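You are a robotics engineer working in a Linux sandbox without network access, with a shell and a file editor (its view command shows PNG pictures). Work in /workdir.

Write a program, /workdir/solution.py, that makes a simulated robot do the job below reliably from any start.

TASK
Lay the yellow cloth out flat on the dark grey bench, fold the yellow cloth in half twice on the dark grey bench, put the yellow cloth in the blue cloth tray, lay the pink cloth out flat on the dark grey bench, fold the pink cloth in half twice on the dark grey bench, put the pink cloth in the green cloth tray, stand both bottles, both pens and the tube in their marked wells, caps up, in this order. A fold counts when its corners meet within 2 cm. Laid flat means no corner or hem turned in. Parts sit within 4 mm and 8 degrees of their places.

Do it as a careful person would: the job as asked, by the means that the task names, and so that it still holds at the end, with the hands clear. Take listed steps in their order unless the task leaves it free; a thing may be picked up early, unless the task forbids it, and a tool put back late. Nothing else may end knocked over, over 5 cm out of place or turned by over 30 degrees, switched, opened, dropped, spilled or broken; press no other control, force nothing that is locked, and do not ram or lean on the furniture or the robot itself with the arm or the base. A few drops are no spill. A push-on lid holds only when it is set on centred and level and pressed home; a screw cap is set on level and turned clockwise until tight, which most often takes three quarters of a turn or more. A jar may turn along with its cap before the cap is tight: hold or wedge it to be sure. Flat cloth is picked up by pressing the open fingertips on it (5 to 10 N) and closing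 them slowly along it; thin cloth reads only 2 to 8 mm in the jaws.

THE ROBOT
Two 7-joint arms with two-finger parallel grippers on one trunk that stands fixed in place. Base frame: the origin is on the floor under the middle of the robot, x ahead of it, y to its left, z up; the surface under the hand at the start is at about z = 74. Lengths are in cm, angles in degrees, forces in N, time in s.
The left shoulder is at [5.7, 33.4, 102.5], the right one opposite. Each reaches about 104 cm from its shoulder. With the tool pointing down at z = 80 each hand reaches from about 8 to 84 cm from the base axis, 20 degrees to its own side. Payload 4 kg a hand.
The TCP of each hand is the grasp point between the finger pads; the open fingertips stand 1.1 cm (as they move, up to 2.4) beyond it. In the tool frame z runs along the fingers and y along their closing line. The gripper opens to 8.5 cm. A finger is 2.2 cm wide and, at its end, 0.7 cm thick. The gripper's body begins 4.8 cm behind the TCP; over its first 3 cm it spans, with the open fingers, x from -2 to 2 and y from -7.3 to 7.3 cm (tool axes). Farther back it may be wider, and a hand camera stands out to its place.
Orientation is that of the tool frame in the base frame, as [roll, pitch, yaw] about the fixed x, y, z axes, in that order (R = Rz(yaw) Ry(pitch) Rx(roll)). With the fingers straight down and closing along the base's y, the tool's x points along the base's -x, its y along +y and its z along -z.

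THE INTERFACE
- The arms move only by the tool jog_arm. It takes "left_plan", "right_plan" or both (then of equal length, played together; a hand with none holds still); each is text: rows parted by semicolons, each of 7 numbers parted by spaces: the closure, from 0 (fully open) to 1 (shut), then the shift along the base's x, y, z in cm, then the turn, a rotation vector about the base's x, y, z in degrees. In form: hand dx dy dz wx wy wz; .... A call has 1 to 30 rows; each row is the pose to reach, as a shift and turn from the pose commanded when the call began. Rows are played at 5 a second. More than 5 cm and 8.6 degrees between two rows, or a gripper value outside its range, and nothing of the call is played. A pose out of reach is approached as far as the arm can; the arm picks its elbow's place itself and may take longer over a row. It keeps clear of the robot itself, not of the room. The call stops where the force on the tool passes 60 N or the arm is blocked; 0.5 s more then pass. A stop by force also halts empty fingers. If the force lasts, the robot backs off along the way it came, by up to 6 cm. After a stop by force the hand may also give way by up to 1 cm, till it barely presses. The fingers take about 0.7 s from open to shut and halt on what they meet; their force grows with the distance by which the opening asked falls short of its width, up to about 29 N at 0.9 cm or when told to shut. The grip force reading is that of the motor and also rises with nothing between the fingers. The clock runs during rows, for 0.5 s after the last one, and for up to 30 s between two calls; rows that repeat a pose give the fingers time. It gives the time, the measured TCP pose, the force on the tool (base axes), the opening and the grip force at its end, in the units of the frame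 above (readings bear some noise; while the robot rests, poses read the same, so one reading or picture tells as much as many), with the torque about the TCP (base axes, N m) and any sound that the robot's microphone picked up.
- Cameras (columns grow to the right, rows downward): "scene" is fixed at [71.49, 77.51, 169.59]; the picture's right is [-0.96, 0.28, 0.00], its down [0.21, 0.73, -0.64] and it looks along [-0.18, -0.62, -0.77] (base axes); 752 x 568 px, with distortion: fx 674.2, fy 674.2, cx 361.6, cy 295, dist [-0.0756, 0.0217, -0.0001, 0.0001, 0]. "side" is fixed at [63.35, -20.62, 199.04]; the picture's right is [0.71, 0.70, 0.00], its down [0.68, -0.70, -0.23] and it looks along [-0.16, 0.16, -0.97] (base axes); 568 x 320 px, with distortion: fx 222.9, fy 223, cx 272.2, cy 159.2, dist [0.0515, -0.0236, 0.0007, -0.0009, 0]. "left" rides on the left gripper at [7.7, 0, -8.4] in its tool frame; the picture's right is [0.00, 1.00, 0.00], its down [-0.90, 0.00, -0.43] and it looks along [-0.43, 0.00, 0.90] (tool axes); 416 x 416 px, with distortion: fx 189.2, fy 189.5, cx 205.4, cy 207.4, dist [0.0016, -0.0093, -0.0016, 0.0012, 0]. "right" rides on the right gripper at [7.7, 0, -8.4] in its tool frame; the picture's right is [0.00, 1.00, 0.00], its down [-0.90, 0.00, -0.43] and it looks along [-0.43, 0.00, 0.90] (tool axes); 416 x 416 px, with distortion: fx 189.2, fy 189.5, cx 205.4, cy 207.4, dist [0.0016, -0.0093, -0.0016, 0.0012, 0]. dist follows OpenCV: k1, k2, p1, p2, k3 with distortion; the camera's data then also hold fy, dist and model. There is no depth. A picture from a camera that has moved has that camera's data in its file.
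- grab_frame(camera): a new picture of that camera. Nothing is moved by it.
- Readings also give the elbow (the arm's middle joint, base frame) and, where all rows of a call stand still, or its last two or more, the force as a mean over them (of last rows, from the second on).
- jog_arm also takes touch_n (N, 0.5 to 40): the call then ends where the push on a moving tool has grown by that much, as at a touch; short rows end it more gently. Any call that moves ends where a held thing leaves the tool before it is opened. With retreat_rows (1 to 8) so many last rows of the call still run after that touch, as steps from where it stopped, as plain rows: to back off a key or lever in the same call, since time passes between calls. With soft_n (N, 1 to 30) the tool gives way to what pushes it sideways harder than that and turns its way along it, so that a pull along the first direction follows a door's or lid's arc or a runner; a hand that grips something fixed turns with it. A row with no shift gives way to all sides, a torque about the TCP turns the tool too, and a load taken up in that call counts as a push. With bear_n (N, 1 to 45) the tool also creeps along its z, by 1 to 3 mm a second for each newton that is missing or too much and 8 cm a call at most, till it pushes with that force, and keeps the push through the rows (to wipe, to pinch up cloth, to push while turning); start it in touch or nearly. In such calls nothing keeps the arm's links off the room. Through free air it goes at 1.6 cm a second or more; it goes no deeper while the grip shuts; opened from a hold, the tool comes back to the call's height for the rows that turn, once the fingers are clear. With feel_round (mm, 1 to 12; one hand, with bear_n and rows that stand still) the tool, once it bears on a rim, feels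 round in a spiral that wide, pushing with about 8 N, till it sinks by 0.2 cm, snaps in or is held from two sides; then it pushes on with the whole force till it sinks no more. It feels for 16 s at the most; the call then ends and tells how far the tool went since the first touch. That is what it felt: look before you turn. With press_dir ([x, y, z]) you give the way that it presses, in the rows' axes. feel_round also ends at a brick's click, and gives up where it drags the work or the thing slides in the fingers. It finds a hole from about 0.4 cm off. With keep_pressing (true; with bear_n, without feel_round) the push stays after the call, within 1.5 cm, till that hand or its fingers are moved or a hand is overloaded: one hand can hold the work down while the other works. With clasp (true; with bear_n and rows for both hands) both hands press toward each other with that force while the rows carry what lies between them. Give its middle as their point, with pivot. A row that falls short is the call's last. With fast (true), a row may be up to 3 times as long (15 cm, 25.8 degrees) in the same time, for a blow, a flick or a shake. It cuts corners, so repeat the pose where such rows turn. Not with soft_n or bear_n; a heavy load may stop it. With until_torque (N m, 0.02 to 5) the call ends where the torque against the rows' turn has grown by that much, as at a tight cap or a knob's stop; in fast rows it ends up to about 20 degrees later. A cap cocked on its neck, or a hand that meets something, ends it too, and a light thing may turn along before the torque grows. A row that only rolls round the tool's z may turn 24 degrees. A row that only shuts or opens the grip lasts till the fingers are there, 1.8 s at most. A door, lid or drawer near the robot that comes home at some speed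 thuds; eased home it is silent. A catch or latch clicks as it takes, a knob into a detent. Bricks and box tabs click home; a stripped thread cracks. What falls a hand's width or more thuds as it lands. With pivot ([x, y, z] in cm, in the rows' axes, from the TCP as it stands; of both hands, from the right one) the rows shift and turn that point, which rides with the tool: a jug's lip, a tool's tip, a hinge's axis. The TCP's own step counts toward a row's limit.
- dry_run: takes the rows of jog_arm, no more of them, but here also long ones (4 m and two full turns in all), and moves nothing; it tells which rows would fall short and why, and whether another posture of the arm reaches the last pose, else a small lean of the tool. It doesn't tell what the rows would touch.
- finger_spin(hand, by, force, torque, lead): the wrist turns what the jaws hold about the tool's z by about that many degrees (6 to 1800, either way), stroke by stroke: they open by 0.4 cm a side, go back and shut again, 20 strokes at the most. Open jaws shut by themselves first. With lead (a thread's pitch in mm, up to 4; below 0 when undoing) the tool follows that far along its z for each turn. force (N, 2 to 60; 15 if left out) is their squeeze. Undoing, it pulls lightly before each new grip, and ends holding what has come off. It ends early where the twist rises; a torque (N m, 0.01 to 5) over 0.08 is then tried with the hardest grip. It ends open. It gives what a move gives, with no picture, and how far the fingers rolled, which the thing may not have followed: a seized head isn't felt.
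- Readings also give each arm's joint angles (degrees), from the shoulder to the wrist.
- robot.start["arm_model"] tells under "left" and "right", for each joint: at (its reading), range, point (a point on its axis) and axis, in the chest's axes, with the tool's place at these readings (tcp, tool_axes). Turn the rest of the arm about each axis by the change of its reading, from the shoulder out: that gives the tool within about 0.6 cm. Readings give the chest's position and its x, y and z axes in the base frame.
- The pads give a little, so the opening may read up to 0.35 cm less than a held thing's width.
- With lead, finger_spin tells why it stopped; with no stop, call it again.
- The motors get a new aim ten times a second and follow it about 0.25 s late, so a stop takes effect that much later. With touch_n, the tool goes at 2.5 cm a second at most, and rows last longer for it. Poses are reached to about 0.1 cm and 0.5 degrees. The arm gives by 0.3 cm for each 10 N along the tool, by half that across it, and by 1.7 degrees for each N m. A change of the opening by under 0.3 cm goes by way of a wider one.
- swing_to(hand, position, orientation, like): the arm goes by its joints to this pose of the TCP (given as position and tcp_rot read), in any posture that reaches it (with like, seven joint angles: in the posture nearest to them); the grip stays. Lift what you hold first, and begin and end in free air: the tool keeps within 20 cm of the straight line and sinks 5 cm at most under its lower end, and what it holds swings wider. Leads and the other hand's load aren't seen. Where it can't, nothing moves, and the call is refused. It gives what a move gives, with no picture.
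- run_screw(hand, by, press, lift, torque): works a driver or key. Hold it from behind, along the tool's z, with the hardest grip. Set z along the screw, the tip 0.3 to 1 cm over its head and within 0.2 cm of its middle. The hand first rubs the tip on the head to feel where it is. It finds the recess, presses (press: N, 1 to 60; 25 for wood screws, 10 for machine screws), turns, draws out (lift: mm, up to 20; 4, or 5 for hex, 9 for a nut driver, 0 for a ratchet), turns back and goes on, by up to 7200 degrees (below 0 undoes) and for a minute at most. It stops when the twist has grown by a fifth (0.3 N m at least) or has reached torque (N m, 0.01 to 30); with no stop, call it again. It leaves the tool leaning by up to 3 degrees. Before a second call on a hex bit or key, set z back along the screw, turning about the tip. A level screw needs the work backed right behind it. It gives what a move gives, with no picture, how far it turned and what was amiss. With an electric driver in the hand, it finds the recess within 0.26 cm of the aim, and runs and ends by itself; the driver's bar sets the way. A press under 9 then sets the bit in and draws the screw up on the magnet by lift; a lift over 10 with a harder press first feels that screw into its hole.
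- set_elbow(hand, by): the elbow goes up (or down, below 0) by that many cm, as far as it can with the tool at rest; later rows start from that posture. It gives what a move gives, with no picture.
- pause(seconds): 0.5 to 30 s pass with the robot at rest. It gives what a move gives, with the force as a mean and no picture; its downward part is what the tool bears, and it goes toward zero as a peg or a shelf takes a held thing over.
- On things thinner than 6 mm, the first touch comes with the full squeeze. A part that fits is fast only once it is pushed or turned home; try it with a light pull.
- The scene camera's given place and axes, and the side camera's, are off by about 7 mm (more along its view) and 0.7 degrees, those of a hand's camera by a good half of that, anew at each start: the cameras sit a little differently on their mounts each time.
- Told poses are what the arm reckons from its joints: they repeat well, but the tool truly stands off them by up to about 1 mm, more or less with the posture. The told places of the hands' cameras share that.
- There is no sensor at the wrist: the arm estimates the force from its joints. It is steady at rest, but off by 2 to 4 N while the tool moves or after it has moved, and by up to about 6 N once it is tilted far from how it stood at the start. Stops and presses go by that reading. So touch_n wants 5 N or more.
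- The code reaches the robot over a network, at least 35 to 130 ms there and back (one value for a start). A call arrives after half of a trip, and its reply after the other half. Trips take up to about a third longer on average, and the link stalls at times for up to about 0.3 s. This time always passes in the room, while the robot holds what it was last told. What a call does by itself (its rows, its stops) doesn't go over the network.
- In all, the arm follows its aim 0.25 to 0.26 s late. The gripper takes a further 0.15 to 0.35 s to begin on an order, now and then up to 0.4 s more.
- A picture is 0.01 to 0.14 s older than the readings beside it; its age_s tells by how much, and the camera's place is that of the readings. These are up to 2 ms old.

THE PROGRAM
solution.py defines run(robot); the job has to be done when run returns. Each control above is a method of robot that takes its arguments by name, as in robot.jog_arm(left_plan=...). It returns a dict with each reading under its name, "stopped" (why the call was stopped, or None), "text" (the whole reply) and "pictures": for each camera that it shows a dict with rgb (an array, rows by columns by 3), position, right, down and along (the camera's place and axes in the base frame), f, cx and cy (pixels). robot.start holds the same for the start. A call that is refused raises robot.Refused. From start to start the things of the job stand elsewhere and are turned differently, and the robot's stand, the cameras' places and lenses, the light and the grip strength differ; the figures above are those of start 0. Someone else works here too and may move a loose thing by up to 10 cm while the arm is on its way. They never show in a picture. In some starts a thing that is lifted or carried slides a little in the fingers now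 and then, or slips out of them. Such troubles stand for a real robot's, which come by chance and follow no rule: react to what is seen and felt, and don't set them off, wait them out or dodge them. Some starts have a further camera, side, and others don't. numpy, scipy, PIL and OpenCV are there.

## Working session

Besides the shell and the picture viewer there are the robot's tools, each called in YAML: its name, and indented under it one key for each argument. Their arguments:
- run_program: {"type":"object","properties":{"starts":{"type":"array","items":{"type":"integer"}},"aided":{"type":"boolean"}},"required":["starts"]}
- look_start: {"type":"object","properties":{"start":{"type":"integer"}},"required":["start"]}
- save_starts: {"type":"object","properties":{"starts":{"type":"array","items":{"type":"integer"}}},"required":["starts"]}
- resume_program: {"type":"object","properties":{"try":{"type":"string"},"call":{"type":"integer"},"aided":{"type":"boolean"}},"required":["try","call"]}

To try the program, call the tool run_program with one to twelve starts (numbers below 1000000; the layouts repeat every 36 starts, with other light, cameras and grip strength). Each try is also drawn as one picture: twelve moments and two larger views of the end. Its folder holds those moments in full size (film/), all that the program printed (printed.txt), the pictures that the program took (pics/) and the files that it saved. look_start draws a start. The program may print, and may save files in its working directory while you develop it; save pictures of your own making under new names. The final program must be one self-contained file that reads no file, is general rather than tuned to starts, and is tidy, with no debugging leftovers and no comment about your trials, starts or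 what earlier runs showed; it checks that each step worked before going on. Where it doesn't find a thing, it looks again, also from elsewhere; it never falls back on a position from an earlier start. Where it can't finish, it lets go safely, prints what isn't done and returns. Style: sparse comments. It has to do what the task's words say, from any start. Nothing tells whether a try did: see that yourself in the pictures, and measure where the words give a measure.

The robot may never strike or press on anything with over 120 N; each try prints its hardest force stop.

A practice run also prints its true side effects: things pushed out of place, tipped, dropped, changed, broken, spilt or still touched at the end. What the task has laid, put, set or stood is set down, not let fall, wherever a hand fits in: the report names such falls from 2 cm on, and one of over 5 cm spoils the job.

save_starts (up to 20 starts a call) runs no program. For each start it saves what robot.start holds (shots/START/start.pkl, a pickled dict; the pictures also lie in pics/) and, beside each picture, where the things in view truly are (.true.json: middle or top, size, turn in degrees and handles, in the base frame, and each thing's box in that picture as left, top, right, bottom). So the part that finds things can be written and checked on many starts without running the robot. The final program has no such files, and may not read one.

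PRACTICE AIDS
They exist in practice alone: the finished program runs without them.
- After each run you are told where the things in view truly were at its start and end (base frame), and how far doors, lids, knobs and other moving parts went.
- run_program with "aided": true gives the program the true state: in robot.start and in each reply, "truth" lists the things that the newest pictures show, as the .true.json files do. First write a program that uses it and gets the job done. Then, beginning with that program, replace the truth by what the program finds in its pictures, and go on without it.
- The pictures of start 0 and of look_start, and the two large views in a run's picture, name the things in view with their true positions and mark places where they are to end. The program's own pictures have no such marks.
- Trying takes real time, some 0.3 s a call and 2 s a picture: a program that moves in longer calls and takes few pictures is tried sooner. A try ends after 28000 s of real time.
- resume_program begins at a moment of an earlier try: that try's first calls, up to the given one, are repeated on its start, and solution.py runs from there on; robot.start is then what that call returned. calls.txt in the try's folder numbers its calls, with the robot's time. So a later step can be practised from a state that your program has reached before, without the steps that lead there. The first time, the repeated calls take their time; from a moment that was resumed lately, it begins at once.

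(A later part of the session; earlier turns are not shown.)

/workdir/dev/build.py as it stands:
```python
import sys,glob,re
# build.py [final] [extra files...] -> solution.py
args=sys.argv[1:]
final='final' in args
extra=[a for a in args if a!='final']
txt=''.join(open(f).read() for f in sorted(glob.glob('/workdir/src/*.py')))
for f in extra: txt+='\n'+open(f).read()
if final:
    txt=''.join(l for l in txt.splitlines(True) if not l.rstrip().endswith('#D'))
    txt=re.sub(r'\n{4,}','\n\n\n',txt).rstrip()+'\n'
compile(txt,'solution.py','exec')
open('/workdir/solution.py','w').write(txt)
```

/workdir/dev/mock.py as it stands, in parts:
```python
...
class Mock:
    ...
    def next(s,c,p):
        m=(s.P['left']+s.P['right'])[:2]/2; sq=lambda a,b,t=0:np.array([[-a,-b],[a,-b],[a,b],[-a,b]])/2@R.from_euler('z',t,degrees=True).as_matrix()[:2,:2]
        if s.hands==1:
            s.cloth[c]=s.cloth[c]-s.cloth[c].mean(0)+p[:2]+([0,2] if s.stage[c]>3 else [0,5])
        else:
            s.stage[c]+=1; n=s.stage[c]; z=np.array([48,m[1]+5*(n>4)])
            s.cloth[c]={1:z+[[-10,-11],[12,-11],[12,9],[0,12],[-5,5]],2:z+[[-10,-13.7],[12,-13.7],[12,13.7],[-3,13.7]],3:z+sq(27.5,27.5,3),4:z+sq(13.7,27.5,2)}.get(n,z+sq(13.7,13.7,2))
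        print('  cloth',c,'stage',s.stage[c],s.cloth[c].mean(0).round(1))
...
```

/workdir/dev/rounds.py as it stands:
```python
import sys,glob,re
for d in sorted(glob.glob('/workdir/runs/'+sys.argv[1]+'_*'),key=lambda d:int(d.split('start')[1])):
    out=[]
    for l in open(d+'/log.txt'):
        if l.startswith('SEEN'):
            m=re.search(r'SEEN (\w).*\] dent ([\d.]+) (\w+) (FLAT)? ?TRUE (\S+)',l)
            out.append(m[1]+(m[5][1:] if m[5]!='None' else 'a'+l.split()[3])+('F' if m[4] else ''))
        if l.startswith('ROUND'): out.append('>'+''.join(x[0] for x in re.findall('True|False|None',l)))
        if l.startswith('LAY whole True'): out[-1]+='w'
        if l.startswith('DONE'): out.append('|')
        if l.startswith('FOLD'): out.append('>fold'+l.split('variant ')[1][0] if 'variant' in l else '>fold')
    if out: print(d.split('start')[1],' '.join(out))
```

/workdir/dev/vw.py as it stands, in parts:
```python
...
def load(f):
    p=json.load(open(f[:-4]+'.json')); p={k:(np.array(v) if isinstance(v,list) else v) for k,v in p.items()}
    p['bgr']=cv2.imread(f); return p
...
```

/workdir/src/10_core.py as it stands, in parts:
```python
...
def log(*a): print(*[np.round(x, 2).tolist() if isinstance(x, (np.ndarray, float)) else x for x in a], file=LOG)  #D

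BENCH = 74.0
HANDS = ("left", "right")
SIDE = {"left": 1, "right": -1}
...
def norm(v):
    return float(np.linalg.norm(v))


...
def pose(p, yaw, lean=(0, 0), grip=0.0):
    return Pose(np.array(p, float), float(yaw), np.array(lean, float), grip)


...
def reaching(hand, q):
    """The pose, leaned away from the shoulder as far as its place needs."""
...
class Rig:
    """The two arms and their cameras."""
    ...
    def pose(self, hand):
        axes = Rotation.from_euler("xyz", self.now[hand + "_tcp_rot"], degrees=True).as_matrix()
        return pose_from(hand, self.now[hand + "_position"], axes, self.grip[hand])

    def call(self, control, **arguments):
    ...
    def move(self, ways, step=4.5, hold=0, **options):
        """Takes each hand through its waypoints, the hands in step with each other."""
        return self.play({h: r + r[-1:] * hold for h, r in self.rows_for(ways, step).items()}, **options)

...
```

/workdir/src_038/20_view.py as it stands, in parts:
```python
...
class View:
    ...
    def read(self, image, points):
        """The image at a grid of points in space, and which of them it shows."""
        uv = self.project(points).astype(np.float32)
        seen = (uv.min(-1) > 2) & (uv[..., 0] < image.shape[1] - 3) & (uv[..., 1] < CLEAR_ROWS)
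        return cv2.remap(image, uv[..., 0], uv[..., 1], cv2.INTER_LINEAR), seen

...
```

```bash
cd /workdir && cut -c1-200 runs/039_start47/log.txt | head -70; echo; cut -c1-200 runs/039_start59/log.txt | head -40
```

```text
#1 jog_ 5s t=1.9 l 42.6 13.1 105.9 y45 l-0,-0 F0,-1,0 w8.52/0 r 44.3 -20.3 105.1 y-41 l0,0 F-1,1,-2 w8.52/0   
#2 grab 3s t=1.9 left  
#3 grab 2s t=1.9 right  
#4 jog_ 3s t=2.8 l 43.5 13.7 105.9 y52 l1,0 F0,0,0 w8.52/0 r 44.3 -20.4 105.0 y-41 l0,0 F-2,0,-1 w8.52/0   
#5 grab 2s t=2.8 left  
#6 grab 2s t=2.8 right  
#7 jog_ 4s t=3.7 l 43.6 14.6 105.9 y59 l1,-0 F0,-1,-0 w8.52/0 r 44.2 -20.5 105.0 y-42 l0,0 F-1,0,-1 w8.52/0   
#8 grab 2s t=3.7 left  
#9 grab 2s t=3.7 right  
mount [-0.41, -0.55, 1.44, 0.27, -0.21, -0.52] marks 605 median gap 0.03
mount [-0.02, -1.79, -0.02, 0.29, -1.43, -0.18] marks 316 median gap 0.03
zone [46.0, -15.7]
block [63.7, 12.5, 172.0] 0.62
find alcohol bottle [45.51, 26.26, 78.7] [0.0, 0.0, 1.0] 0.63 [0.56, 0.35, 0.98]
find cleaner bottle [27.46, 7.27, 78.75] [0.0, 0.0, 1.0] 0.68 [0.12, 0.94, 0.97]
find flux pen [37.85, 10.1, 74.8] [0.26, -0.97, 0.0] 0.16 [0.2, -0.08, 0.38]
#10 jog_ 19s t=15.2 l 38.4 23.4 103.9 y170 l-0,-0 F0,-0,0 w8.52/0   
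#11 grab 3s t=15.2 left  
find flux pen [39.24, 10.0, 74.8] [0.46, -0.89, 0.0] 0.64 [0.95, 0.61, 0.37]
find oil pen [26.73, 18.56, 74.8] [0.05, -1.0, 0.0] 0.64 [0.91, 0.35, 0.64]
find swab tube [50.33, 14.25, 78.1] [0.0, 0.0, 1.0] 0.43 [-0.13, 0.93, 0.5]
#12 jog_ 8s t=19.4 l 52.8 -8.8 107.0 y170 l5,-4 F0,0,-1 w8.52/0 r 55.3 -36.0 107.0 y-42 l-0,-0 F-2,-1,-1 w8.52/0   
#13 grab 1s t=19.4 left  
#14 grab 1s t=19.4 right  
SEEN pink area 179 [15.7, 5.9, 20.2, 15.5] dent 3.02 whole  TRUE 0.3 78.8 [7.6, 12.2, 10.5, 8.2] at [[50.3, -27.5, 74.1], [57.6, -25.3, 74.1], [68.2, -31.3, 74.1], [58.5, -27.3, 74.6]]
PARK 3.6
#15 jog_ 5s t=23.5 l 38.1 36.0 104.0 y150 l0,-0 F-1,-0,-1 w8.52/0   
#16 jog_ 2s t=24.6 r 55.6 -31.7 100.2 y-47 l0,0 F-1,1,0 w7.32/0   
#17 jog_ 1s t=26.0 r 55.5 -31.1 98.3 y-48 l1,0 F-2,2,-1 w6.01/0   
#18 jog_ 3s t=29.6 r 55.5 -31.1 98.3 y-48 l1,0 F-2,2,-1 w0.00/27   
#19 jog_ 2s t=30.4 r 55.4 -31.1 99.3 y-47 l1,0 F-2,2,-2 w0.00/28   
#20 jog_ 2s t=32.0 r 55.3 -30.7 98.2 y-48 l1,0 F-2,1,-1 w6.08/0   
#21 jog_ 3s t=35.6 r 55.3 -30.7 98.2 y-48 l1,0 F-2,1,-0 w0.00/27   
#22 jog_ 2s t=36.6 r 55.2 -30.9 99.9 y-47 l1,0 F-1,0,-1 w0.00/27   
#23 jog_ 2s t=38.3 r 55.1 -30.6 98.9 y-48 l1,0 F-1,2,-1 w5.95/0   
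#24 jog_ 4s t=41.8 r 55.1 -30.6 98.9 y-48 l1,0 F-1,2,-0 w0.00/27   
#25 jog_ 2s t=42.6 r 55.0 -30.6 99.8 y-48 l1,0 F-2,2,-1 w0.00/28   
#26 jog_ 2s t=44.3 r 55.0 -30.6 99.8 y-47 l1,0 F-2,2,-1 w6.01/0   
#27 jog_ 1s t=45.1 r 55.0 -30.0 97.8 y-48 l2,0 F-2,1,-1 w6.01/0   
#28 jog_ 3s t=46.8 r 55.0 -30.0 95.5 y-48 l1,0 F-4,1,-0 w6.01/0  {'bear_n': 8, 'press_dir': [0, 0, -1]} 
#29 jog_ 6s t=50.7 r 55.0 -30.0 93.3 y-48 l1,0 F-4,-1,-0 w0.00/27  {'bear_n': 8, 'press_dir': [0, 0, -1]} 
#30 jog_ 2s t=52.5 r 55.0 -30.0 93.3 y-48 l1,0 F-4,-1,-0 w3.00/0   
#31 jog_ 2s t=53.2 r 55.0 -30.0 93.3 y-48 l1,0 F-4,-1,-0 w3.00/0   
#32 jog_ 2s t=54.9 l 43.5 29.3 104.7 y150 l3,-2 F1,-0,-1 w8.52/0 r 56.8 -30.3 94.8 y-48 l3,0 F-3,1,0 w4.00/0   
#33 grab 2s t=54.9 left  
#34 grab 1s t=54.9 right  
SEEN pink area 204 [17.5, 6.1, 21.5, 15.8] dent 3.82 whole  TRUE 0.3 78.8 [7.6, 12.2, 10.5, 8.2] at [[50.3, -27.5, 74.1], [57.6, -25.3, 74.1], [68.2, -31.3, 74.1], [58.5, -27.3, 74.6]]
PARK 1.6
#35 jog_ 3s t=57.1 l 38.1 36.0 103.9 y150 l-0,-0 F0,0,-1 w8.52/0   
#36 jog_ 2s t=58.4 r 56.5 -29.9 94.5 y-48 l3,0 F-2,1,-0 w7.68/0   
#37 jog_ 3s t=60.2 r 56.3 -29.7 94.0 y-48 l3,0 F-2,1,-1 w6.01/0   
#38 jog_ 4s t=63.9 r 56.4 -29.7 94.0 y-48 l2,0 F-1,1,-1 w0.00/28   
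#39 jog_ 3s t=64.8 r 56.2 -29.9 96.5 y-47 l3,0 F-1,1,-1 w0.00/27   
#40 jog_ 2s t=66.6 r 56.0 -29.5 95.6 y-48 l3,0 F-1,2,-1 w6.04/0   
#41 jog_ 4s t=70.2 r 56.0 -29.4 95.6 y-48 l3,0 F-1,2,-1 w0.00/28   
#42 jog_ 3s t=71.2 r 55.9 -29.6 97.3 y-47 l3,0 F-1,1,-1 w0.00/27   
#43 jog_ 2s t=72.8 r 55.7 -29.2 96.3 y-48 l3,0 F-1,1,-0 w6.01/0   
#44 jog_ 5s t=76.4 r 55.7 -29.2 96.3 y-48 l3,0 F-1,1,-0 w0.00/28   
#45 jog_ 3s t=77.4 r 55.5 -29.3 98.0 y-48 l3,1 F-2,1,-2 w0.00/27   
#46 jog_ 3s t=79.1 r 55.5 -29.3 98.0 y-48 l3,1 F-2,1,-2 w6.08/0   
#47 jog_ 2s t=79.9 r 55.4 -29.1 97.0 y-48 l3,1 F-2,0,-1 w6.08/0   
#48 jog_ 3s t=81.6 r 55.4 -29.0 94.7 y-48 l3,1 F-2,1,-0 w6.04/0  {'bear_n': 8, 'press_dir': [0, 0, -1]} 
#49 jog_ 10s t=85.5 r 55.4 -29.1 92.6 y-48 l3,1 F-3,1,-0 w0.00/27  {'bear_n': 8, 'press_dir': [0, 0, -1]} 
#50 jog_ 3s t=87.3 r 55.4 -29.1 92.6 y-48 l3,1 F-3,1,-0 w3.00/0   
#51 jog_ 3s t=88.0 r 55.4 -29.1 92.6 y-48 l3,1 F-3,1,-0 w3.00/0   
#52 jog_ 3s t=89.5 l 43.6 29.2 104.4 y150 l3,-2 F-0,-0,-0 w8.52/0 r 56.9 -29.5 94.0 y-48 l4,1 F-2,1,-2 w4.00/0   
#53 grab 2s t=89.5 left  
#54 grab 1s t=89.5 right  
SEEN pink area 203 [17.4, 5.8, 21.7, 16.0] dent 3.88 whole  TRUE 0.3 78.8 [7.6, 12.2, 10.5, 8.2] at [[50.3, -27.5, 74.1], [57.6, -25.3, 74.1], [68.2, -31.3, 74.1], [58.5, -27.3, 74.6]]
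PARK 1.6

#1 jog_ 8s t=5.4 l 40.1 22.3 106.3 y48 l0,0 F-1,-0,-1 w8.53/0 r 43.2 -15.6 105.3 y-54 l0,-0 F-0,0,-1 w8.53/0   
#2 grab 4s t=5.4 left  
#3 grab 1s t=5.4 right  
#4 jog_ 2s t=6.5 l 40.1 22.4 106.3 y48 l0,0 F-2,-1,-1 w8.53/0 r 44.1 -16.0 105.4 y-60 l1,0 F-1,0,0 w8.53/0   
#5 grab 2s t=6.5 left  
#6 grab 2s t=6.5 right  
#7 jog_ 2s t=7.6 l 40.1 22.5 106.3 y48 l0,0 F1,1,-0 w8.53/0 r 44.2 -16.9 105.3 y-68 l1,-0 F1,-0,0 w8.53/0   
#8 grab 1s t=7.6 left  
#9 grab 2s t=7.6 right  
mount [-3.1, -0.0, 44.28, 0.0, -0.01, 0.01] marks 472 median gap 0.0
mount [0.0, -16.81, 34.89, 0.01, 0.0, -0.01] marks 226 median gap 0.0
#10 jog_ 6s t=12.6 r 48.0 -34.0 101.0 y-180 l0,0 F-0,0,-0 w8.53/0   
#11 grab 2s t=12.6 right  
#12 jog_ 2s t=14.0 r 58.0 -34.0 100.9 y-180 l-0,-0 F-0,1,0 w8.53/0   
#13 grab 1s t=14.0 right  
#14 jog_ 3s t=16.1 r 38.0 -34.0 101.0 y-180 l0,0 F-1,-1,-0 w8.53/0   
#15 grab 2s t=16.1 right  
#16 jog_ 4s t=18.4 r 48.0 -46.0 101.0 y-180 l-0,-0 F1,1,0 w8.53/0   
#17 grab 4s t=18.4 right  
#18 jog_ 4s t=21.0 r 68.1 -42.1 101.1 y-180 l0,0 F-1,1,0 w8.53/0   
#19 grab 2s t=21.0 right  
#20 jog_ 4s t=23.8 r 29.8 -26.0 101.0 y-180 l0,-0 F-1,-2,-0 w8.53/0   
#21 grab 4s t=23.8 right  
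#22 jog_ 2s t=25.5 l 40.1 22.5 106.3 y48 l0,0 F-0,-1,-1 w8.53/0 r 29.9 -25.9 101.0 y-180 l0,-0 F-1,-0,-0 w8.53/0   
#23 jog_ 1s t=26.4 l 40.0 22.7 106.2 y49 l0,0 F-2,1,2 w8.53/0 r 30.5 -26.7 101.2 y-178 l0,-0 F-0,1,-1 w8.53/0   
```

View /workdir/runs/039_start47/film.png

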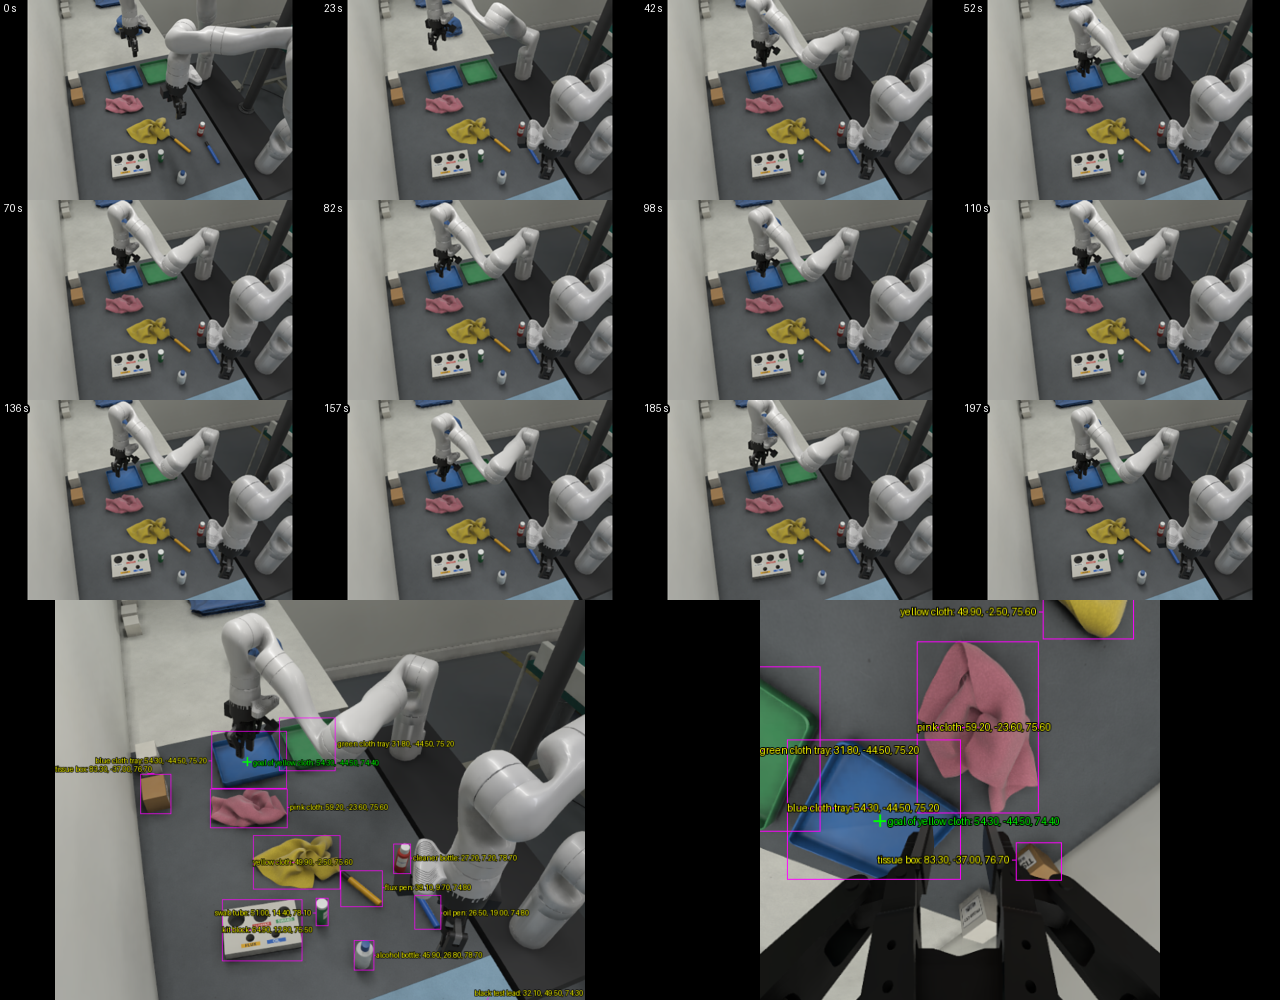

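```bash
cd /workdir && head -30 runs/039_start47/calls.txt | cut -c1-400; echo; head -12 runs/039_start59/calls.txt | cut -c1-400; python3 - <<'E'
import pickle
for n in (11,23,0,1):
    s=pickle.load(open(f'shots/{n}/start.pkl','rb'))
    print(n,{k:v for k,v in s.items() if any(t in k for t in ('position','joint','elbow','rot'))})
print(s.keys()); print(s['arm_model'])
E
```

```text
1 1.9 s jog_arm
2 2.0 s grab_frame
3 2.0 s grab_frame
4 2.8 s jog_arm
5 2.9 s grab_frame
6 2.9 s grab_frame
7 3.7 s jog_arm
8 3.7 s grab_frame
9 3.8 s grab_frame
10 15.2 s jog_arm
11 15.2 s grab_frame
12 19.4 s jog_arm
13 19.5 s grab_frame
14 19.6 s grab_frame
15 23.5 s jog_arm
16 24.6 s jog_arm
17 26.0 s jog_arm
18 29.6 s jog_arm
19 30.4 s jog_arm
20 32.0 s jog_arm
21 35.6 s jog_arm
22 36.6 s jog_arm
23 38.3 s jog_arm
24 41.8 s jog_arm
25 42.6 s jog_arm
26 44.3 s jog_arm
27 45.1 s jog_arm
28 46.8 s jog_arm
29 50.7 s jog_arm
30 52.5 s jog_arm

1 5.4 s jog_arm
2 5.6 s grab_frame
3 5.7 s grab_frame
4 6.5 s jog_arm
5 6.6 s grab_frame
6 6.8 s grab_frame
7 7.6 s jog_arm
8 7.7 s grab_frame
9 7.8 s grab_frame
10 12.6 s jog_arm
11 12.7 s grab_frame
12 14.0 s jog_arm
11 {'left_position': [37.37, 4.23, 106.01], 'left_tcp_rot': [180.0, 0.0, -180.0], 'left_joint angles': [39.6, 16.3, -3.7, 84.7, 1.1, 79.1, 136.7], 'left_elbow': [15.4, 25.91, 142.9], 'right_position': [40.17, -22.34, 109.41], 'right_tcp_rot': [180.0, 0.1, -179.9], 'right_joint angles': [-38.0, 18.4, -74.1, 89.5, 17.7, 85.5, 143.4], 'right_elbow': [15.4, -41.61, 142.6], 'chest position': [0.0, -0.01, 102.49]}
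23 {'left_position': [52.73, 13.2, 100.89], 'left_tcp_rot': [180.0, 0.0, -180.0], 'left_joint angles': [3.9, 32.6, -33.3, 74.3, 17.6, 78.1, 143.4], 'left_elbow': [28.4, 32.09, 138.1], 'right_position': [48.86, -23.83, 101.83], 'right_tcp_rot': [-180.0, 0.0, 179.9], 'right_joint angles': [-26.0, 31.2, -61.5, 86.9, 27.7, 78.5, 142.3], 'right_elbow': [24.7, -43.11, 138.79], 'chest position': [-0.01, -0.02, 102.49]}
0 {'left_position': [46.24, 28.52, 103.73], 'left_tcp_rot': [-180.0, 0.0, 180.0], 'left_joint angles': [-38.6, 28.1, -68.9, 90.3, 26.5, 79.9, 147.3], 'left_elbow': [20.51, 45.8, 139.88], 'right_position': [43.72, -14.33, 108.88], 'right_tcp_rot': [180.0, 0.0, 180.0], 'right_joint angles': [0.2, 18.6, -37.1, 80.2, 11.2, 85.0, 143.1], 'right_elbow': [19.0, -33.6, 142.51], 'chest position': [-0.0, -0.0, 102.5]}
1 {'left_position': [42.49, 17.7, 106.17], 'left_tcp_rot': [-179.9, 0.0, 180.0], 'left_joint angles': [-8.8, 16.3, -41.6, 88.9, 10.9, 79.0, 146.3], 'left_elbow': [17.21, 35.39, 143.0], 'right_position': [44.91, -9.84, 108.25], 'right_tcp_rot': [-180.0, 0.0, 180.0], 'right_joint angles': [15.6, 21.1, -22.9, 75.4, 8.1, 85.1, 142.2], 'right_elbow': [20.5, -29.5, 141.79], 'chest position': [0.01, 0.02, 102.47]}
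dict_keys(['stopped', 'text', 'clock', 'left_position', 'left_tcp_rot', 'left_force', 'left_moment', 'left_gripper_width', 'left_grip_force', 'left_joint angles', 'left_elbow', 'right_position', 'right_tcp_rot', 'right_force', 'right_moment', 'right_gripper_width', 'right_grip_force', 'right_joint angles', 'right_elbow', 'chest position', 'chest axes', 'pictures', 'arm_model'])
{'left': {'at': [-8.85, 16.29, -41.59, 88.87, 10.87, 78.95, 146.29], 'range': [[-175.0, 175.0], [-126.0, 126.0], [-175.0, 175.0], [2.0, 145.0], [-175.0, 175.0], [-117.0, 117.0], [-175.0, 175.0]], 'point': [[6.0, 33.0, -12.84], [5.92, 33.53, 0.0], [11.65, 35.07, 20.19], [17.15, 35.44, 40.51], [33.85, 23.56, 36.65], [42.49, 17.78, 34.63], [42.48, 17.74, 17.88]], 'axis': [[0.0, 0.0, -1.0], [-0.1538, 0.9881, 0.0], [0.2771, 0.0431, 0.9599], [0.5145, 0.837, -0.1862], [0.8168, -0.5445, -0.1908], [0.5545, 0.8322, -0.001], [0.0002, -0.0013, -1.0]], 'slides': [False, False, False, False, False, False, False], 'tcp': [42.49, 17.72, 3.68], 'tool_axes': [[-1.0, -0.0006, -0.0002], [-0.0006, 1.0, -0.0013], [0.0002, -0.0013, -1.0]]}, 'right': {'at': [15.61, 21.15, -22.85, 75.36, 8.08, 85.05, 142.23], 'range': [[-175.0, 175.0], [-126.0, 126.0], [-175.0, 175.0], [2.0, 145.0], [-175.0, 175.0], [-117.0, 117.0], [-175.0, 175.0]], 'point': [[6.0, -33.0, -12.84], [6.14, -33.52, 0.0], [13.63, -32.09, 19.62], [20.56, -29.54, 39.33], [36.59, -16.32, 37.63], [44.92, -9.84, 36.72], [44.92, -9.83, 19.97]], 'axis': [[0.0, 0.0, 1.0], [-0.2691, 0.9631, 0.0], [-0.3475, -0.0971, -0.9327], [-0.5968, 0.79, 0.1401], [-0.7876, -0.6102, 0.086], [-0.6125, 0.7905, 0.0], [-0.0002, -0.0002, 1.0]], 'slides': [False, False, False, False, False, False, False], 'tcp': [44.92, -9.82, 5.77], 'tool_axes': [[-1.0, 0.0001, -0.0002], [0.0001, 1.0, 0.0002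], [0.0002, 0.0002, -1.0]]}}
```

```bash
cd /workdir && cat > dev/x7.py <<'E'
def run(robot):
    rig = Rig(robot)
    def show(r):
        print(*[(h[0], np.round(rig.pose(h).p).tolist(), round(rig.pose(h).yaw), np.round(rig.now[h + "_elbow"]).tolist(), np.round(rig.now[h + "_joint angles"]).tolist()) for h in HANDS])
    show(None)
    x, y, yaw, lean = 42, 14, 60, 0
    rig.move({h: reaching(h, pose([x, y * SIDE[h], BENCH + 32], yaw * SIDE[h], (lean, 0))) for h in HANDS})
    print(rig.now["text"][:700])
    print({k: v for k, v in rig.now.items() if not k.startswith(("left", "right", "chest")) and k not in ("text", "pictures", "truth", "arm_model")})
    show(None)
    for h in HANDS:
        print(rig.call("set_elbow", hand=h, by=15)["text"][:200])
    show(None)
    for x, y, yaw, lean in ((42, 14, 60, 0), (57, 22, 160, 20), (44, 36, 235, 0)):
        rig.move({h: reaching(h, pose([x, y * SIDE[h], BENCH + 32], yaw * SIDE[h], (lean, 0))) for h in HANDS})
        print(rig.now["text"][:200])
        show(None)
E
python3 dev/build.py dev/x7.py
```

```text
(no output)
```

run_program:
  starts: [47,59]
  aided: true

```text
start 47: the program ran to its end; ended at 6 s after 6 calls; force stops 0; side effects: none; picture: runs/048_start47/film.png
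truly, at the start (base frame, cm): yellow cloth middle [49.9, -2.5, 75.6], its own corners [[41.0, -1.1, 74.1], [40.2, -8.1, 74.1], [59.0, -1.0, 74.1], [50.1, 5.5, 74.3]], 33% lying open; dark grey bench top [53.8, -13.0, 74.0], turned -90.0 degrees; blue cloth tray top [54.3, -44.5, 74.4], turned -90.0 degrees; pink cloth middle [59.2, -23.6, 75.6], its own corners [[50.3, -27.5, 74.1], [57.6, -25.3, 74.1], [68.2, -31.3, 74.1], [58.5, -27.3, 74.6]], 30% lying open; green cloth tray top [31.8, -44.5, 74.4], turned -90.0 degrees; kit block middle [64.9, 12.8, 75.5], turned 171.0 degrees; alcohol bottle middle [45.9, 26.8, 78.7], turned -109.0 degrees; cleaner bottle middle [27.2, 7.2, 78.7], turned 147.0 degrees; swab tube middle [51.0, 14.4, 78.1], turned -132.0 degrees; flux pen middle [39.1, 9.7, 74.8], turned 26.0 degrees; oil pen middle [26.5, 19.0, 74.8], turned 2.0 degrees; blue cloth tray middle [54.3, -44.5, 75.2], turned -90.0 degrees; green cloth tray middle [31.8, -44.5, 75.2], turned -90.0 degrees; tissue box middle [83.3, -37.0, 76.7], turned -91.0 degrees
truly, at the end (base frame, cm): yellow cloth middle [49.9, -2.5, 75.6], its own corners [[41.0, -1.1, 74.1], [40.2, -8.1, 74.1], [59.0, -1.0, 74.1], [50.1, 5.5, 74.3]], 33% lying open; dark grey bench top [53.8, -13.0, 74.0], turned -90.0 degrees; blue cloth tray top [54.3, -44.5, 74.4], turned -90.0 degrees; pink cloth middle [59.2, -23.6, 75.6], its own corners [[50.3, -27.5, 74.1], [57.6, -25.3, 74.1], [68.2, -31.3, 74.1], [58.5, -27.3, 74.6]], 30% lying open; green cloth tray top [31.8, -44.5, 74.4], turned -90.0 degrees; kit block middle [64.9, 12.8, 75.5], turned 171.0 degrees; alcohol bottle middle [45.9, 26.8, 78.7], turned -109.0 degrees; cleaner bottle middle [27.2, 7.2, 78.7], turned 147.0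 degrees; swab tube middle [51.0, 14.4, 78.1], turned -132.0 degrees; flux pen middle [39.1, 9.7, 74.8], turned 26.0 degrees; oil pen middle [26.5, 19.0, 74.8], turned 2.0 degrees; blue cloth tray middle [54.3, -44.5, 75.2], turned -90.0 degrees; green cloth tray middle [31.8, -44.5, 75.2], turned -90.0 degrees; black plug middle [45.4, 46.3, 74.6], turned -90.0 degrees
7, 85.7, 9.4, 79.2, 97.7]
left_elbow: [18.6, 32.5, 142.59]
right_position: [44.26, -20.32, 105.07]
right_tcp_rot: [179.8, 0.1, 139.1]
right_force: [-1.2, 0.6, -1.6]
right_moment: [-0.05, -0.12, 0.03]
right_gripper_width: 8.52
right_grip_force: 0.0
right_joint angles: [63.1, 61.6, 122.8, 91.9, -56.6, 117.3, -175.3]
right_elbow: [24.21, -0.48, 122.09]
right hand out of reach, approached as far as the arm can: row 6 (row 6: joint 6, 7 at its end (1 is at the shoulder); s
{'stopped': None, 'clock': 1.9}
('l', [43.0, 13.0, 106.0], 45, [19.0, 32.0, 143.0], [5.0, 18.0, -32.0, 86.0, 9.0, 79.0, 98.0]) ('r', [44.0, -20.0, 105.0], -41, [24.0, -0.0, 122.0], [63.0, 62.0, 123.0, 92.0, -57.0, 117.0, -175.0])
clock: 2.8
left_position: [42.67, 13.13, 105.89]
left_tcp_rot: [179.9, -0.1, -135.3]
left_force: [0.5, -0.7, -0.2]
left_moment: [0.06, 0.06, 0.09]
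left_gripper_width: 8.52
left_grip_force: 0.0
left_jo
clock: 3.7
left_position: [42.67, 13.13, 105.89]
left_tcp_rot: [179.9, -0.1, -135.3]
left_force: [0.6, -0.8, -0.1]
left_moment: [0.04, 0.12, 0.07]
left_gripper_width: 8.52
left_grip_force: 0.0
left_jo
('l', [43.0, 13.0, 106.0], 45, [19.0, 32.0, 143.0], [5.0, 18.0, -32.0, 86.0, 9.0, 79.0, 98.0]) ('r', [44.0, -20.0, 105.0], -41, [24.0, -0.0, 122.0], [63.0, 62.0, 123.0, 92.0, -57.0, 117.0, -175.0])
clock: 4.4
left_position: [42.44, 13.4, 105.87]
left_tcp_rot: [179.9, 0.0, -129.9]
left_force: [0.5, -0.2, -0.5]
left_moment: [-0.24, 0.05, 0.06]
left_gripper_width: 8.52
left_grip_force: 0.1
left_joi
('l', [42.0, 13.0, 106.0], 50, [18.0, 32.0, 143.0], [6.0, 17.0, -31.0, 86.0, 9.0, 79.0, 93.0]) ('r', [44.0, -20.0, 105.0], -41, [24.0, -0.0, 122.0], [63.0, 62.0, 123.0, 92.0, -57.0, 117.0, -176.0])
clock: 5.2
left_position: [43.31, 13.94, 105.89]
left_tcp_rot: [-179.0, 0.8, -123.5]
left_force: [-0.5, -1.2, 0.6]
left_moment: [-0.03, -0.14, 0.01]
left_gripper_width: 8.52
left_grip_force: 0.1
left_
('l', [43.0, 14.0, 106.0], 56, [18.0, 32.0, 143.0], [6.0, 17.0, -29.0, 86.0, 9.0, 78.0, 88.0]) ('r', [44.0, -20.0, 105.0], -41, [24.0, -0.0, 122.0], [63.0, 62.0, 123.0, 92.0, -57.0, 117.0, -175.0])
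clock: 5.9
left_position: [43.41, 14.8, 105.88]
left_tcp_rot: [-178.9, 0.3, -116.4]
left_force: [0.1, -2.3, 0.2]
left_moment: [0.18, 0.0, -0.02]
left_gripper_width: 8.52
left_grip_force: 0.1
left_join
('l', [43.0, 15.0, 106.0], 64, [18.0, 32.0, 143.0], [5.0, 16.0, -28.0, 87.0, 8.0, 78.0, 83.0]) ('r', [44.0, -21.0, 105.0], -42, [24.0, -0.0, 122.0], [63.0, 62.0, 123.0, 93.0, -57.0, 117.0, -176.0])

start 59: the program ran to its end; ended at 10 s after 6 calls; force stops 0; side effects: none; picture: runs/048_start59/film.png
truly, at the start (base frame, cm): yellow cloth middle [68.6, -0.1, 75.9], its own corners [[60.3, 2.9, 74.1], [59.8, -4.6, 74.4], [75.9, -0.2, 74.1], [68.4, 7.8, 74.3]], 29% lying open; dark grey bench top [68.8, -8.0, 74.0], turned -90.0 degrees; blue cloth tray top [69.3, -39.5, 74.4], turned -90.0 degrees; pink cloth middle [73.2, -18.4, 75.6], its own corners [[64.7, -23.0, 74.1], [71.8, -20.4, 74.1], [81.7, -26.6, 74.1], [73.3, -20.7, 75.6]], 32% lying open; green cloth tray top [46.8, -39.5, 74.4], turned -90.0 degrees; kit block middle [71.1, 17.2, 75.5], turned -176.0 degrees; alcohol bottle middle [55.7, 13.9, 78.7], turned 171.0 degrees; cleaner bottle middle [49.8, 14.0, 78.7], turned 54.0 degrees; swab tube middle [74.9, 36.0, 78.1], turned 152.0 degrees; flux pen middle [51.5, 25.8, 74.8], turned -15.0 degrees; oil pen middle [39.0, 28.0, 74.8], turned 18.0 degrees; green cloth tray middle [46.8, -39.5, 75.2], turned -90.0 degrees; blue cloth tray middle [69.3, -39.5, 75.2], turned -90.0 degrees; black test lead middle [47.1, 54.5, 74.3]; red test lead middle [47.1, 67.3, 74.3]; black plug middle [60.4, 57.7, 74.6], turned -90.0 degrees
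truly, at the end (base frame, cm): yellow cloth middle [68.6, -0.1, 75.9], its own corners [[60.3, 2.9, 74.1], [59.8, -4.6, 74.4], [75.9, -0.2, 74.1], [68.4, 7.8, 74.3]], 29% lying open; dark grey bench top [68.8, -8.0, 74.0], turned -90.0 degrees; blue cloth tray top [69.3, -39.5, 74.4], turned -90.0 degrees; pink cloth middle [73.2, -18.4, 75.6], its own corners [[64.7, -23.0, 74.1], [71.8, -20.4, 74.1], [81.7, -26.6, 74.1], [73.3, -20.7, 75.6]], 32% lying open; green cloth tray top [46.8, -39.5, 74.4], turned -90.0 degrees; kit block middle [71.1, 17.2, 75.5], turned -176.0 degrees; alcohol bottle middle [55.7, 13.9, 78.7], turned 171.0 degrees; cleaner bottle middle [49.8, 14.0, 78.7], turned 54.0 degrees; swab tube middle [74.9, 36.0, 78.1], turned 152.0 degrees; flux pen middle [51.5, 25.8, 74.8], turned -15.0 degrees; oil pen middle [39.0, 28.0, 74.8], turned 18.0 degrees; green cloth tray middle [46.8, -39.5, 75.2], turned -90.0 degrees
, -50.4, 117.3, -175.5]
left_elbow: [22.5, 0.29, 123.21]
left hand out of reach, approached as far as the arm can: row 9 (row 9: joint 6, 7 at its end (1 is at the shoulder); short by 4.3 cm and 6.0 degrees)
right_position: [43.21, -15.61, 105.3]
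right_tcp_rot: [179.9, 0.2, 125.9]
right_force: [-0.3, 0.4, -0.6]
right_moment: [-0.07, 0.03, -0.04]
right_gripper_width: 8.53
right_grip_force: 0.0
right_joint angles: [-10.8, 21.3, -51.2, 87.4, 17.0, 79.3, 84.3]

{'stopped': None, 'clock': 5.4}
('l', [40.0, 22.0, 106.0], 48, [22.0, 0.0, 123.0], [66.0, 60.0, 128.0, 97.0, -50.0, 117.0, -176.0]) ('r', [43.0, -16.0, 105.0], -54, [20.0, -37.0, 142.0], [-11.0, 21.0, -51.0, 87.0, 17.0, 79.0, 84.0])
clock: 6.4
left_position: [40.14, 22.39, 106.34]
left_tcp_rot: [-179.9, 0.2, -132.2]
left_force: [-1.2, -0.6, -1.3]
left_moment: [0.07, -0.12, -0.11]
left_gripper_width: 8.53
left_grip_force: 0.1
left
clock: 7.6
left_position: [40.13, 22.4, 106.34]
left_tcp_rot: [-179.9, 0.2, -132.2]
left_force: [0.3, 0.2, -0.6]
left_moment: [-0.02, 0.11, 0.0]
left_gripper_width: 8.53
left_grip_force: 0.1
left_join
('l', [40.0, 22.0, 106.0], 48, [23.0, 0.0, 123.0], [66.0, 60.0, 128.0, 97.0, -50.0, 117.0, -175.0]) ('r', [43.0, -16.0, 105.0], -54, [19.0, -35.0, 142.0], [-5.0, 19.0, -41.0, 88.0, 12.0, 78.0, 89.0])
clock: 8.4
left_position: [40.05, 22.28, 106.25]
left_tcp_rot: [-179.9, 0.2, -132.2]
left_force: [-0.1, 0.5, 0.8]
left_moment: [-0.25, 0.18, -0.07]
left_gripper_width: 8.53
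left_grip_force: 0.1
left_j
('l', [40.0, 22.0, 106.0], 48, [22.0, 0.0, 123.0], [66.0, 60.0, 128.0, 98.0, -50.0, 117.0, -175.0]) ('r', [43.0, -15.0, 106.0], -57, [19.0, -34.0, 143.0], [-3.0, 18.0, -41.0, 87.0, 12.0, 79.0, 85.0])
clock: 9.3
left_position: [40.12, 22.38, 106.27]
left_tcp_rot: [-179.9, 0.2, -131.7]
left_force: [-2.2, 1.2, 2.9]
left_moment: [-0.31, -0.26, 0.03]
left_gripper_width: 8.53
left_grip_force: 0.1
left_j
('l', [40.0, 22.0, 106.0], 48, [23.0, 0.0, 123.0], [66.0, 60.0, 128.0, 98.0, -50.0, 117.0, -176.0]) ('r', [44.0, -15.0, 106.0], -64, [19.0, -34.0, 143.0], [-3.0, 18.0, -39.0, 87.0, 12.0, 78.0, 79.0])
clock: 10.1
left_position: [40.09, 22.5, 106.17]
left_tcp_rot: [-179.9, 0.2, -131.6]
left_force: [-1.9, 1.2, 1.9]
left_moment: [-0.12, -0.17, -0.03]
left_gripper_width: 8.53
left_grip_force: 0.0
left_
('l', [40.0, 22.0, 106.0], 48, [23.0, 0.0, 123.0], [66.0, 60.0, 128.0, 98.0, -50.0, 117.0, -176.0]) ('r', [44.0, -16.0, 106.0], -70, [18.0, -34.0, 143.0], [-3.0, 17.0, -37.0, 88.0, 11.0, 78.0, 74.0])
```

```bash
cd /workdir && head -1 runs/048_start47/printed.txt; head -1 runs/048_start59/printed.txt; python3 - <<'E'
import pickle,numpy as np
for n in range(36):
    s=pickle.load(open(f'shots/{n}/start.pkl','rb'))
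    if any(abs(s[h+'_joint angles'][6]-143)>25 for h in ('left','right')) or n<2:
        print(n,[(np.round(s[h+'_position']).tolist(),np.round(s[h+'_joint angles']).tolist()) for h in ('left','right')])
E
```

```text
('l', [45.0, 10.0, 105.0], 0, [23.0, 33.0, 141.0], [4.0, 24.0, -41.0, 80.0, 16.0, 81.0, 136.0]) ('r', [49.0, -34.0, 103.0], 0, [22.0, -20.0, 139.0], [43.0, 29.0, 70.0, 89.0, -27.0, 81.0, -151.0])
('l', [33.0, 55.0, 108.0], 0, [9.0, 35.0, 144.0], [-30.0, 5.0, 11.0, 95.0, -1.0, 80.0, -139.0]) ('r', [55.0, -30.0, 99.0], 0, [29.0, -47.0, 135.0], [-29.0, 40.0, -60.0, 80.0, 34.0, 79.0, 149.0])
0 [([46.0, 29.0, 104.0], [-39.0, 28.0, -69.0, 90.0, 26.0, 80.0, 147.0]), ([44.0, -14.0, 109.0], [0.0, 19.0, -37.0, 80.0, 11.0, 85.0, 143.0])]
1 [([42.0, 18.0, 106.0], [-9.0, 16.0, -42.0, 89.0, 11.0, 79.0, 146.0]), ([45.0, -10.0, 108.0], [16.0, 21.0, -23.0, 75.0, 8.0, 85.0, 142.0])]
35 [([51.0, 42.0, 103.0], [22.0, 26.0, 51.0, 85.0, -21.0, 79.0, -150.0]), ([46.0, -5.0, 100.0], [27.0, 27.0, -13.0, 80.0, 6.0, 74.0, 140.0])]
```

```bash
cd /workdir && python3 dev/rounds.py 039; grep -h -o "left the tool.*" runs/039*/log.txt | sort | uniq -c | sort -rn | head -5; grep -h "left the tool" runs/039*/log.txt | head -3 | cut -c1-330; python3 - <<'E'
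import json
from collections import Counter
rows=[]
for n in range(36):
    T=json.load(open(f'shots/{n}/all.json'))
    b=T['blue cloth tray']['centre']; k=T['kit block']
    bx,rim=b[0]-.5,b[1]+9.75
    rows.append((n,round(bx,1),round(rim,1),round(k['centre'][0]-bx),round(k['centre'][1]-rim),round(k['yaw'])))
print(rows)
E
```

```text
37 p.3 p.24 | y.31 >TF y.62 >TTw y.0 >TTw y.77 >TTw y.97 >TTw y.99F >fold0 y.51 >fold1 y.27 y.34 >FF y.36 >FF y.73 >FT y.85 >TTw y.98 >TTw y.0 >TTw y.0 >TTw y.96 >TTw y.0 >fold2 y.5 >fold0 y.28 y.28 y.28 | p.24 >TF p.53 >TT p.53 >TT p.53 >TF p.83 >TTw p.98 >TTw p.98 >TTw p.93 >TTw p.99 >TTw
39 p.3 p.23 | y.3 >FF y.81 >TTw y.0F >fold0 y.5 y.27 >TF y.41 >TF y.48 >FT y.63 >TTw y.96 >TTw y.98 >TTw y.98 >TTw y.0 >TTw y.97 >fold1 y.52 >fold2 y.29 y.26 | p.23 >N p.27 >TF p.38 >FT p.47 >TF p.81 >TTw p.99F >fold0 p.5 >fold1 p.28 p.2 >TF
40 p.28 p.18 | y.29 >TF y.38 >TT y.56 >FT y.93 >TTw y.77 >TT y.78 >TTw y.0F >fold1 y.47 y.33 >FT y.38 >FF y.5 >FF y.53 >FF y.55 >FT y.55 >TTw y.6 >TF y.82 >TTw y.98 >TTw y.98 >TTw y.98 >TTw y.97 >TTw y.98 >TTw y.98 >TTw y.91 >TT y.82 >N y.31
41 p.31 p.23 | y.3 >FF y.67 >TTw y.73 >TTw y.99F >fold1 y.51 >fold2 y.31 y.27 >FF y.64 >TT y.58 >TF y.62 >TT y.74 >FT y.57 >FT y.87 >TTw y.91 >TTw y.99F >fold0 y.5 >fold1 y.28 y.26 | p.23 >TF p.45 >FT p.55 >FT p.66 >TT p.71 >FT p.6 >TT p.61 >TT p.72 >TT
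44 p.34 p.21 | y.3 >FF y.3 >FF y.62 >TT y.74 >FT y.79 >TT y.89 >TTw y.95 >TTw y.95 >TTw y.95 >TTw y.78 >TTw y.8 >TTw y.68 >TTw y.91 >TTw y.98 >N y.28 >TF y.34 >TF y.66
47 p.3 p.3 p.3 p.3 p.3
50 p.31 p.38 | y.27 >TF y.49 >TF y.61 >TT y.55 >TF y.76 >TT y.84 >TTw y.99 >TTw y.9 >TTw y.94 >TTw y.98 >TTw y.91 >TT y.73 >TTw y.88 >TTw y.79 >N y.27 >TF y.49 >FF y.43
52 p.27 p.19 | y.32 >FF y.45 >TF y.78 >TTw y.98 >TTw y.97 >TTw y.76 >TTw y.84 >TTw y.91 >TTw y.89 >TTw y.98 >TTw y.94 >N y.28 >FF y.67 >TT y.78 >TTw y.76 >TF y.68 >FF y.7
56 p.29 p.25 | y.3 >FF y.79 >TTw y.8 >TTw y.0F >fold1 y.54 y.27 >TF y.27 >TF y.27 >FF y.26 >FF y.34 >FF y.39 >FF y.35 >FT y.62 >FT y.82 >TTw y.87 >TTw y.99 >TTw y.84 >TTw y.99F >fold2 y.51 >fold0 y.29 y.26 | p.25 >FF p.49 >TF p.41 >FT p.9 >TT p.76 >TT
65 p.31 p.2 | y.32 >TF y.63 >TT y.67 >TF y.55 >TF y.64 >TT y.73 >TT y.75 >TT y.74 >TT y.69 >FT y.68 >N y.26 >FF y.36 >FT y.41 >FF y.38 >FT y.7 >TT y.7 >TT y.72
66 p.31 p.31 | y.32 >FT y.31 >FF y.39 >TF y.4 >FF y.54 >FT y.56 >FF y.64 >TF y.88 >TTw y.96 >TTw y.98 >TTw y.91 >FF y.89 >TTw y.98 >TTw y.97 >TTw y.99 >TTw y.79 >N y.23
     17 left the tool; the commanded pose is now the measured one
#70 jog_ 2s t=174.0 l 48.4 10.5 76.9 y91 l0,0 F0,-2,2 w6.00/0 r 48.4 -13.5 76.9 y-91 l0,-0 F-0,2,2 w6.05/0   stopped in row 3 (left hand): the held thing left the tool; the commanded pose is now the measured one
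#163 jog_ 5s t=391.1 l 57.6 4.4 80.7 y95 l1,-0 F0,-1,2 w0.19/26 r 43.9 -6.8 80.6 y-126 l0,0 F1,2,1 w0.00/21   stopped in row 2 (right hand): the held thing left the tool; the commanded pose is now the measured one
#452 jog_ 2s t=1035.7 l 48.5 9.9 77.3 y92 l-0,0 F-1,-2,1 w6.00/0 r 48.5 -13.0 76.9 y-93 l0,-1 F-1,2,-0 w6.05/0   stopped in row 3 (right hand): the held thing left the tool; the commanded pose is now the measured oneTraceback (most recent call last):
  File "<stdin>", line 6, in <module>
KeyError: 'blue cloth tray'
```

```bash
cd /workdir && python3 - <<'E'
import re,glob,numpy as np
for d in sorted(glob.glob('runs/039_*')):
    L=open(d+'/log.txt').read().splitlines()
    for i,l in enumerate(L):
        if l.startswith('FOLD True'):
            s=next((x for x in L[i:] if x.startswith('SEEN')),None)
            if not s: continue
            c=np.array(eval(s.split(' at ')[1]))
            D=np.linalg.norm(c[:,None,:2]-c[:,:2],axis=-1)+99*np.eye(4)
            pairs={tuple(sorted((a,int(D[a].argmin())))) for a in range(4)}
            print(d[-7:],l.split('variant')[1][:2],s.split(' whole')[0][5:],[np.round(c[a]-c[b],1).tolist() for a,b in pairs])
E
```

```text
start37  0 yellow area 372 [13.8, 26.7, 13.0, 27.7] dent 0.64 [[-0.6, -0.6, 0.2], [1.2, 0.9, -0.3]]
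start37  2 yellow area 368 [13.3, 26.2, 13.8, 27.8] dent 1.02 [[3.0, -2.4, 0.0], [1.3, -0.8, -0.4]]
start39  0 yellow area 376 [29.6, 12.8, 27.3, 13.6] dent 1.85 [[-2.0, 2.7, 0.5], [0.1, 1.7, 0.0]]
start39  1 yellow area 384 [13.8, 27.5, 13.0, 29.1] dent 1.83 [[2.1, 1.9, -0.5], [-0.4, -1.2, 0.0]]
start39  0 pink area 379 [13.6, 28.2, 13.2, 27.4] dent 0.41 [[-0.3, 0.4, 0.1], [1.0, 0.0, -0.2]]
start40  1 yellow area 342 [13.9, 25.9, 11.4, 28.0] dent 1.3 [[5.3, -9.0, -0.4], [1.4, -0.6, -0.6]]
start41  1 yellow area 368 [28.1, 13.5, 26.9, 13.1] dent 1.16 [[0.0, 1.4, 0.5], [1.3, 1.0, -0.1]]
start41  0 yellow area 375 [13.4, 27.5, 13.4, 27.1] dent 0.36 [[0.3, 0.1, 0.0], [0.2, 0.2, -0.2]]
start56  1 yellow area 388 [30.3, 13.2, 27.4, 13.7] dent 2.46 [[-2.2, 2.6, 0.4], [3.2, 2.7, 0.1]]
start56  2 yellow area 371 [29.1, 12.7, 27.5, 13.2] dent 1.54 [[1.4, 1.7, -1.2], [-2.0, -3.0, -0.3]]
```

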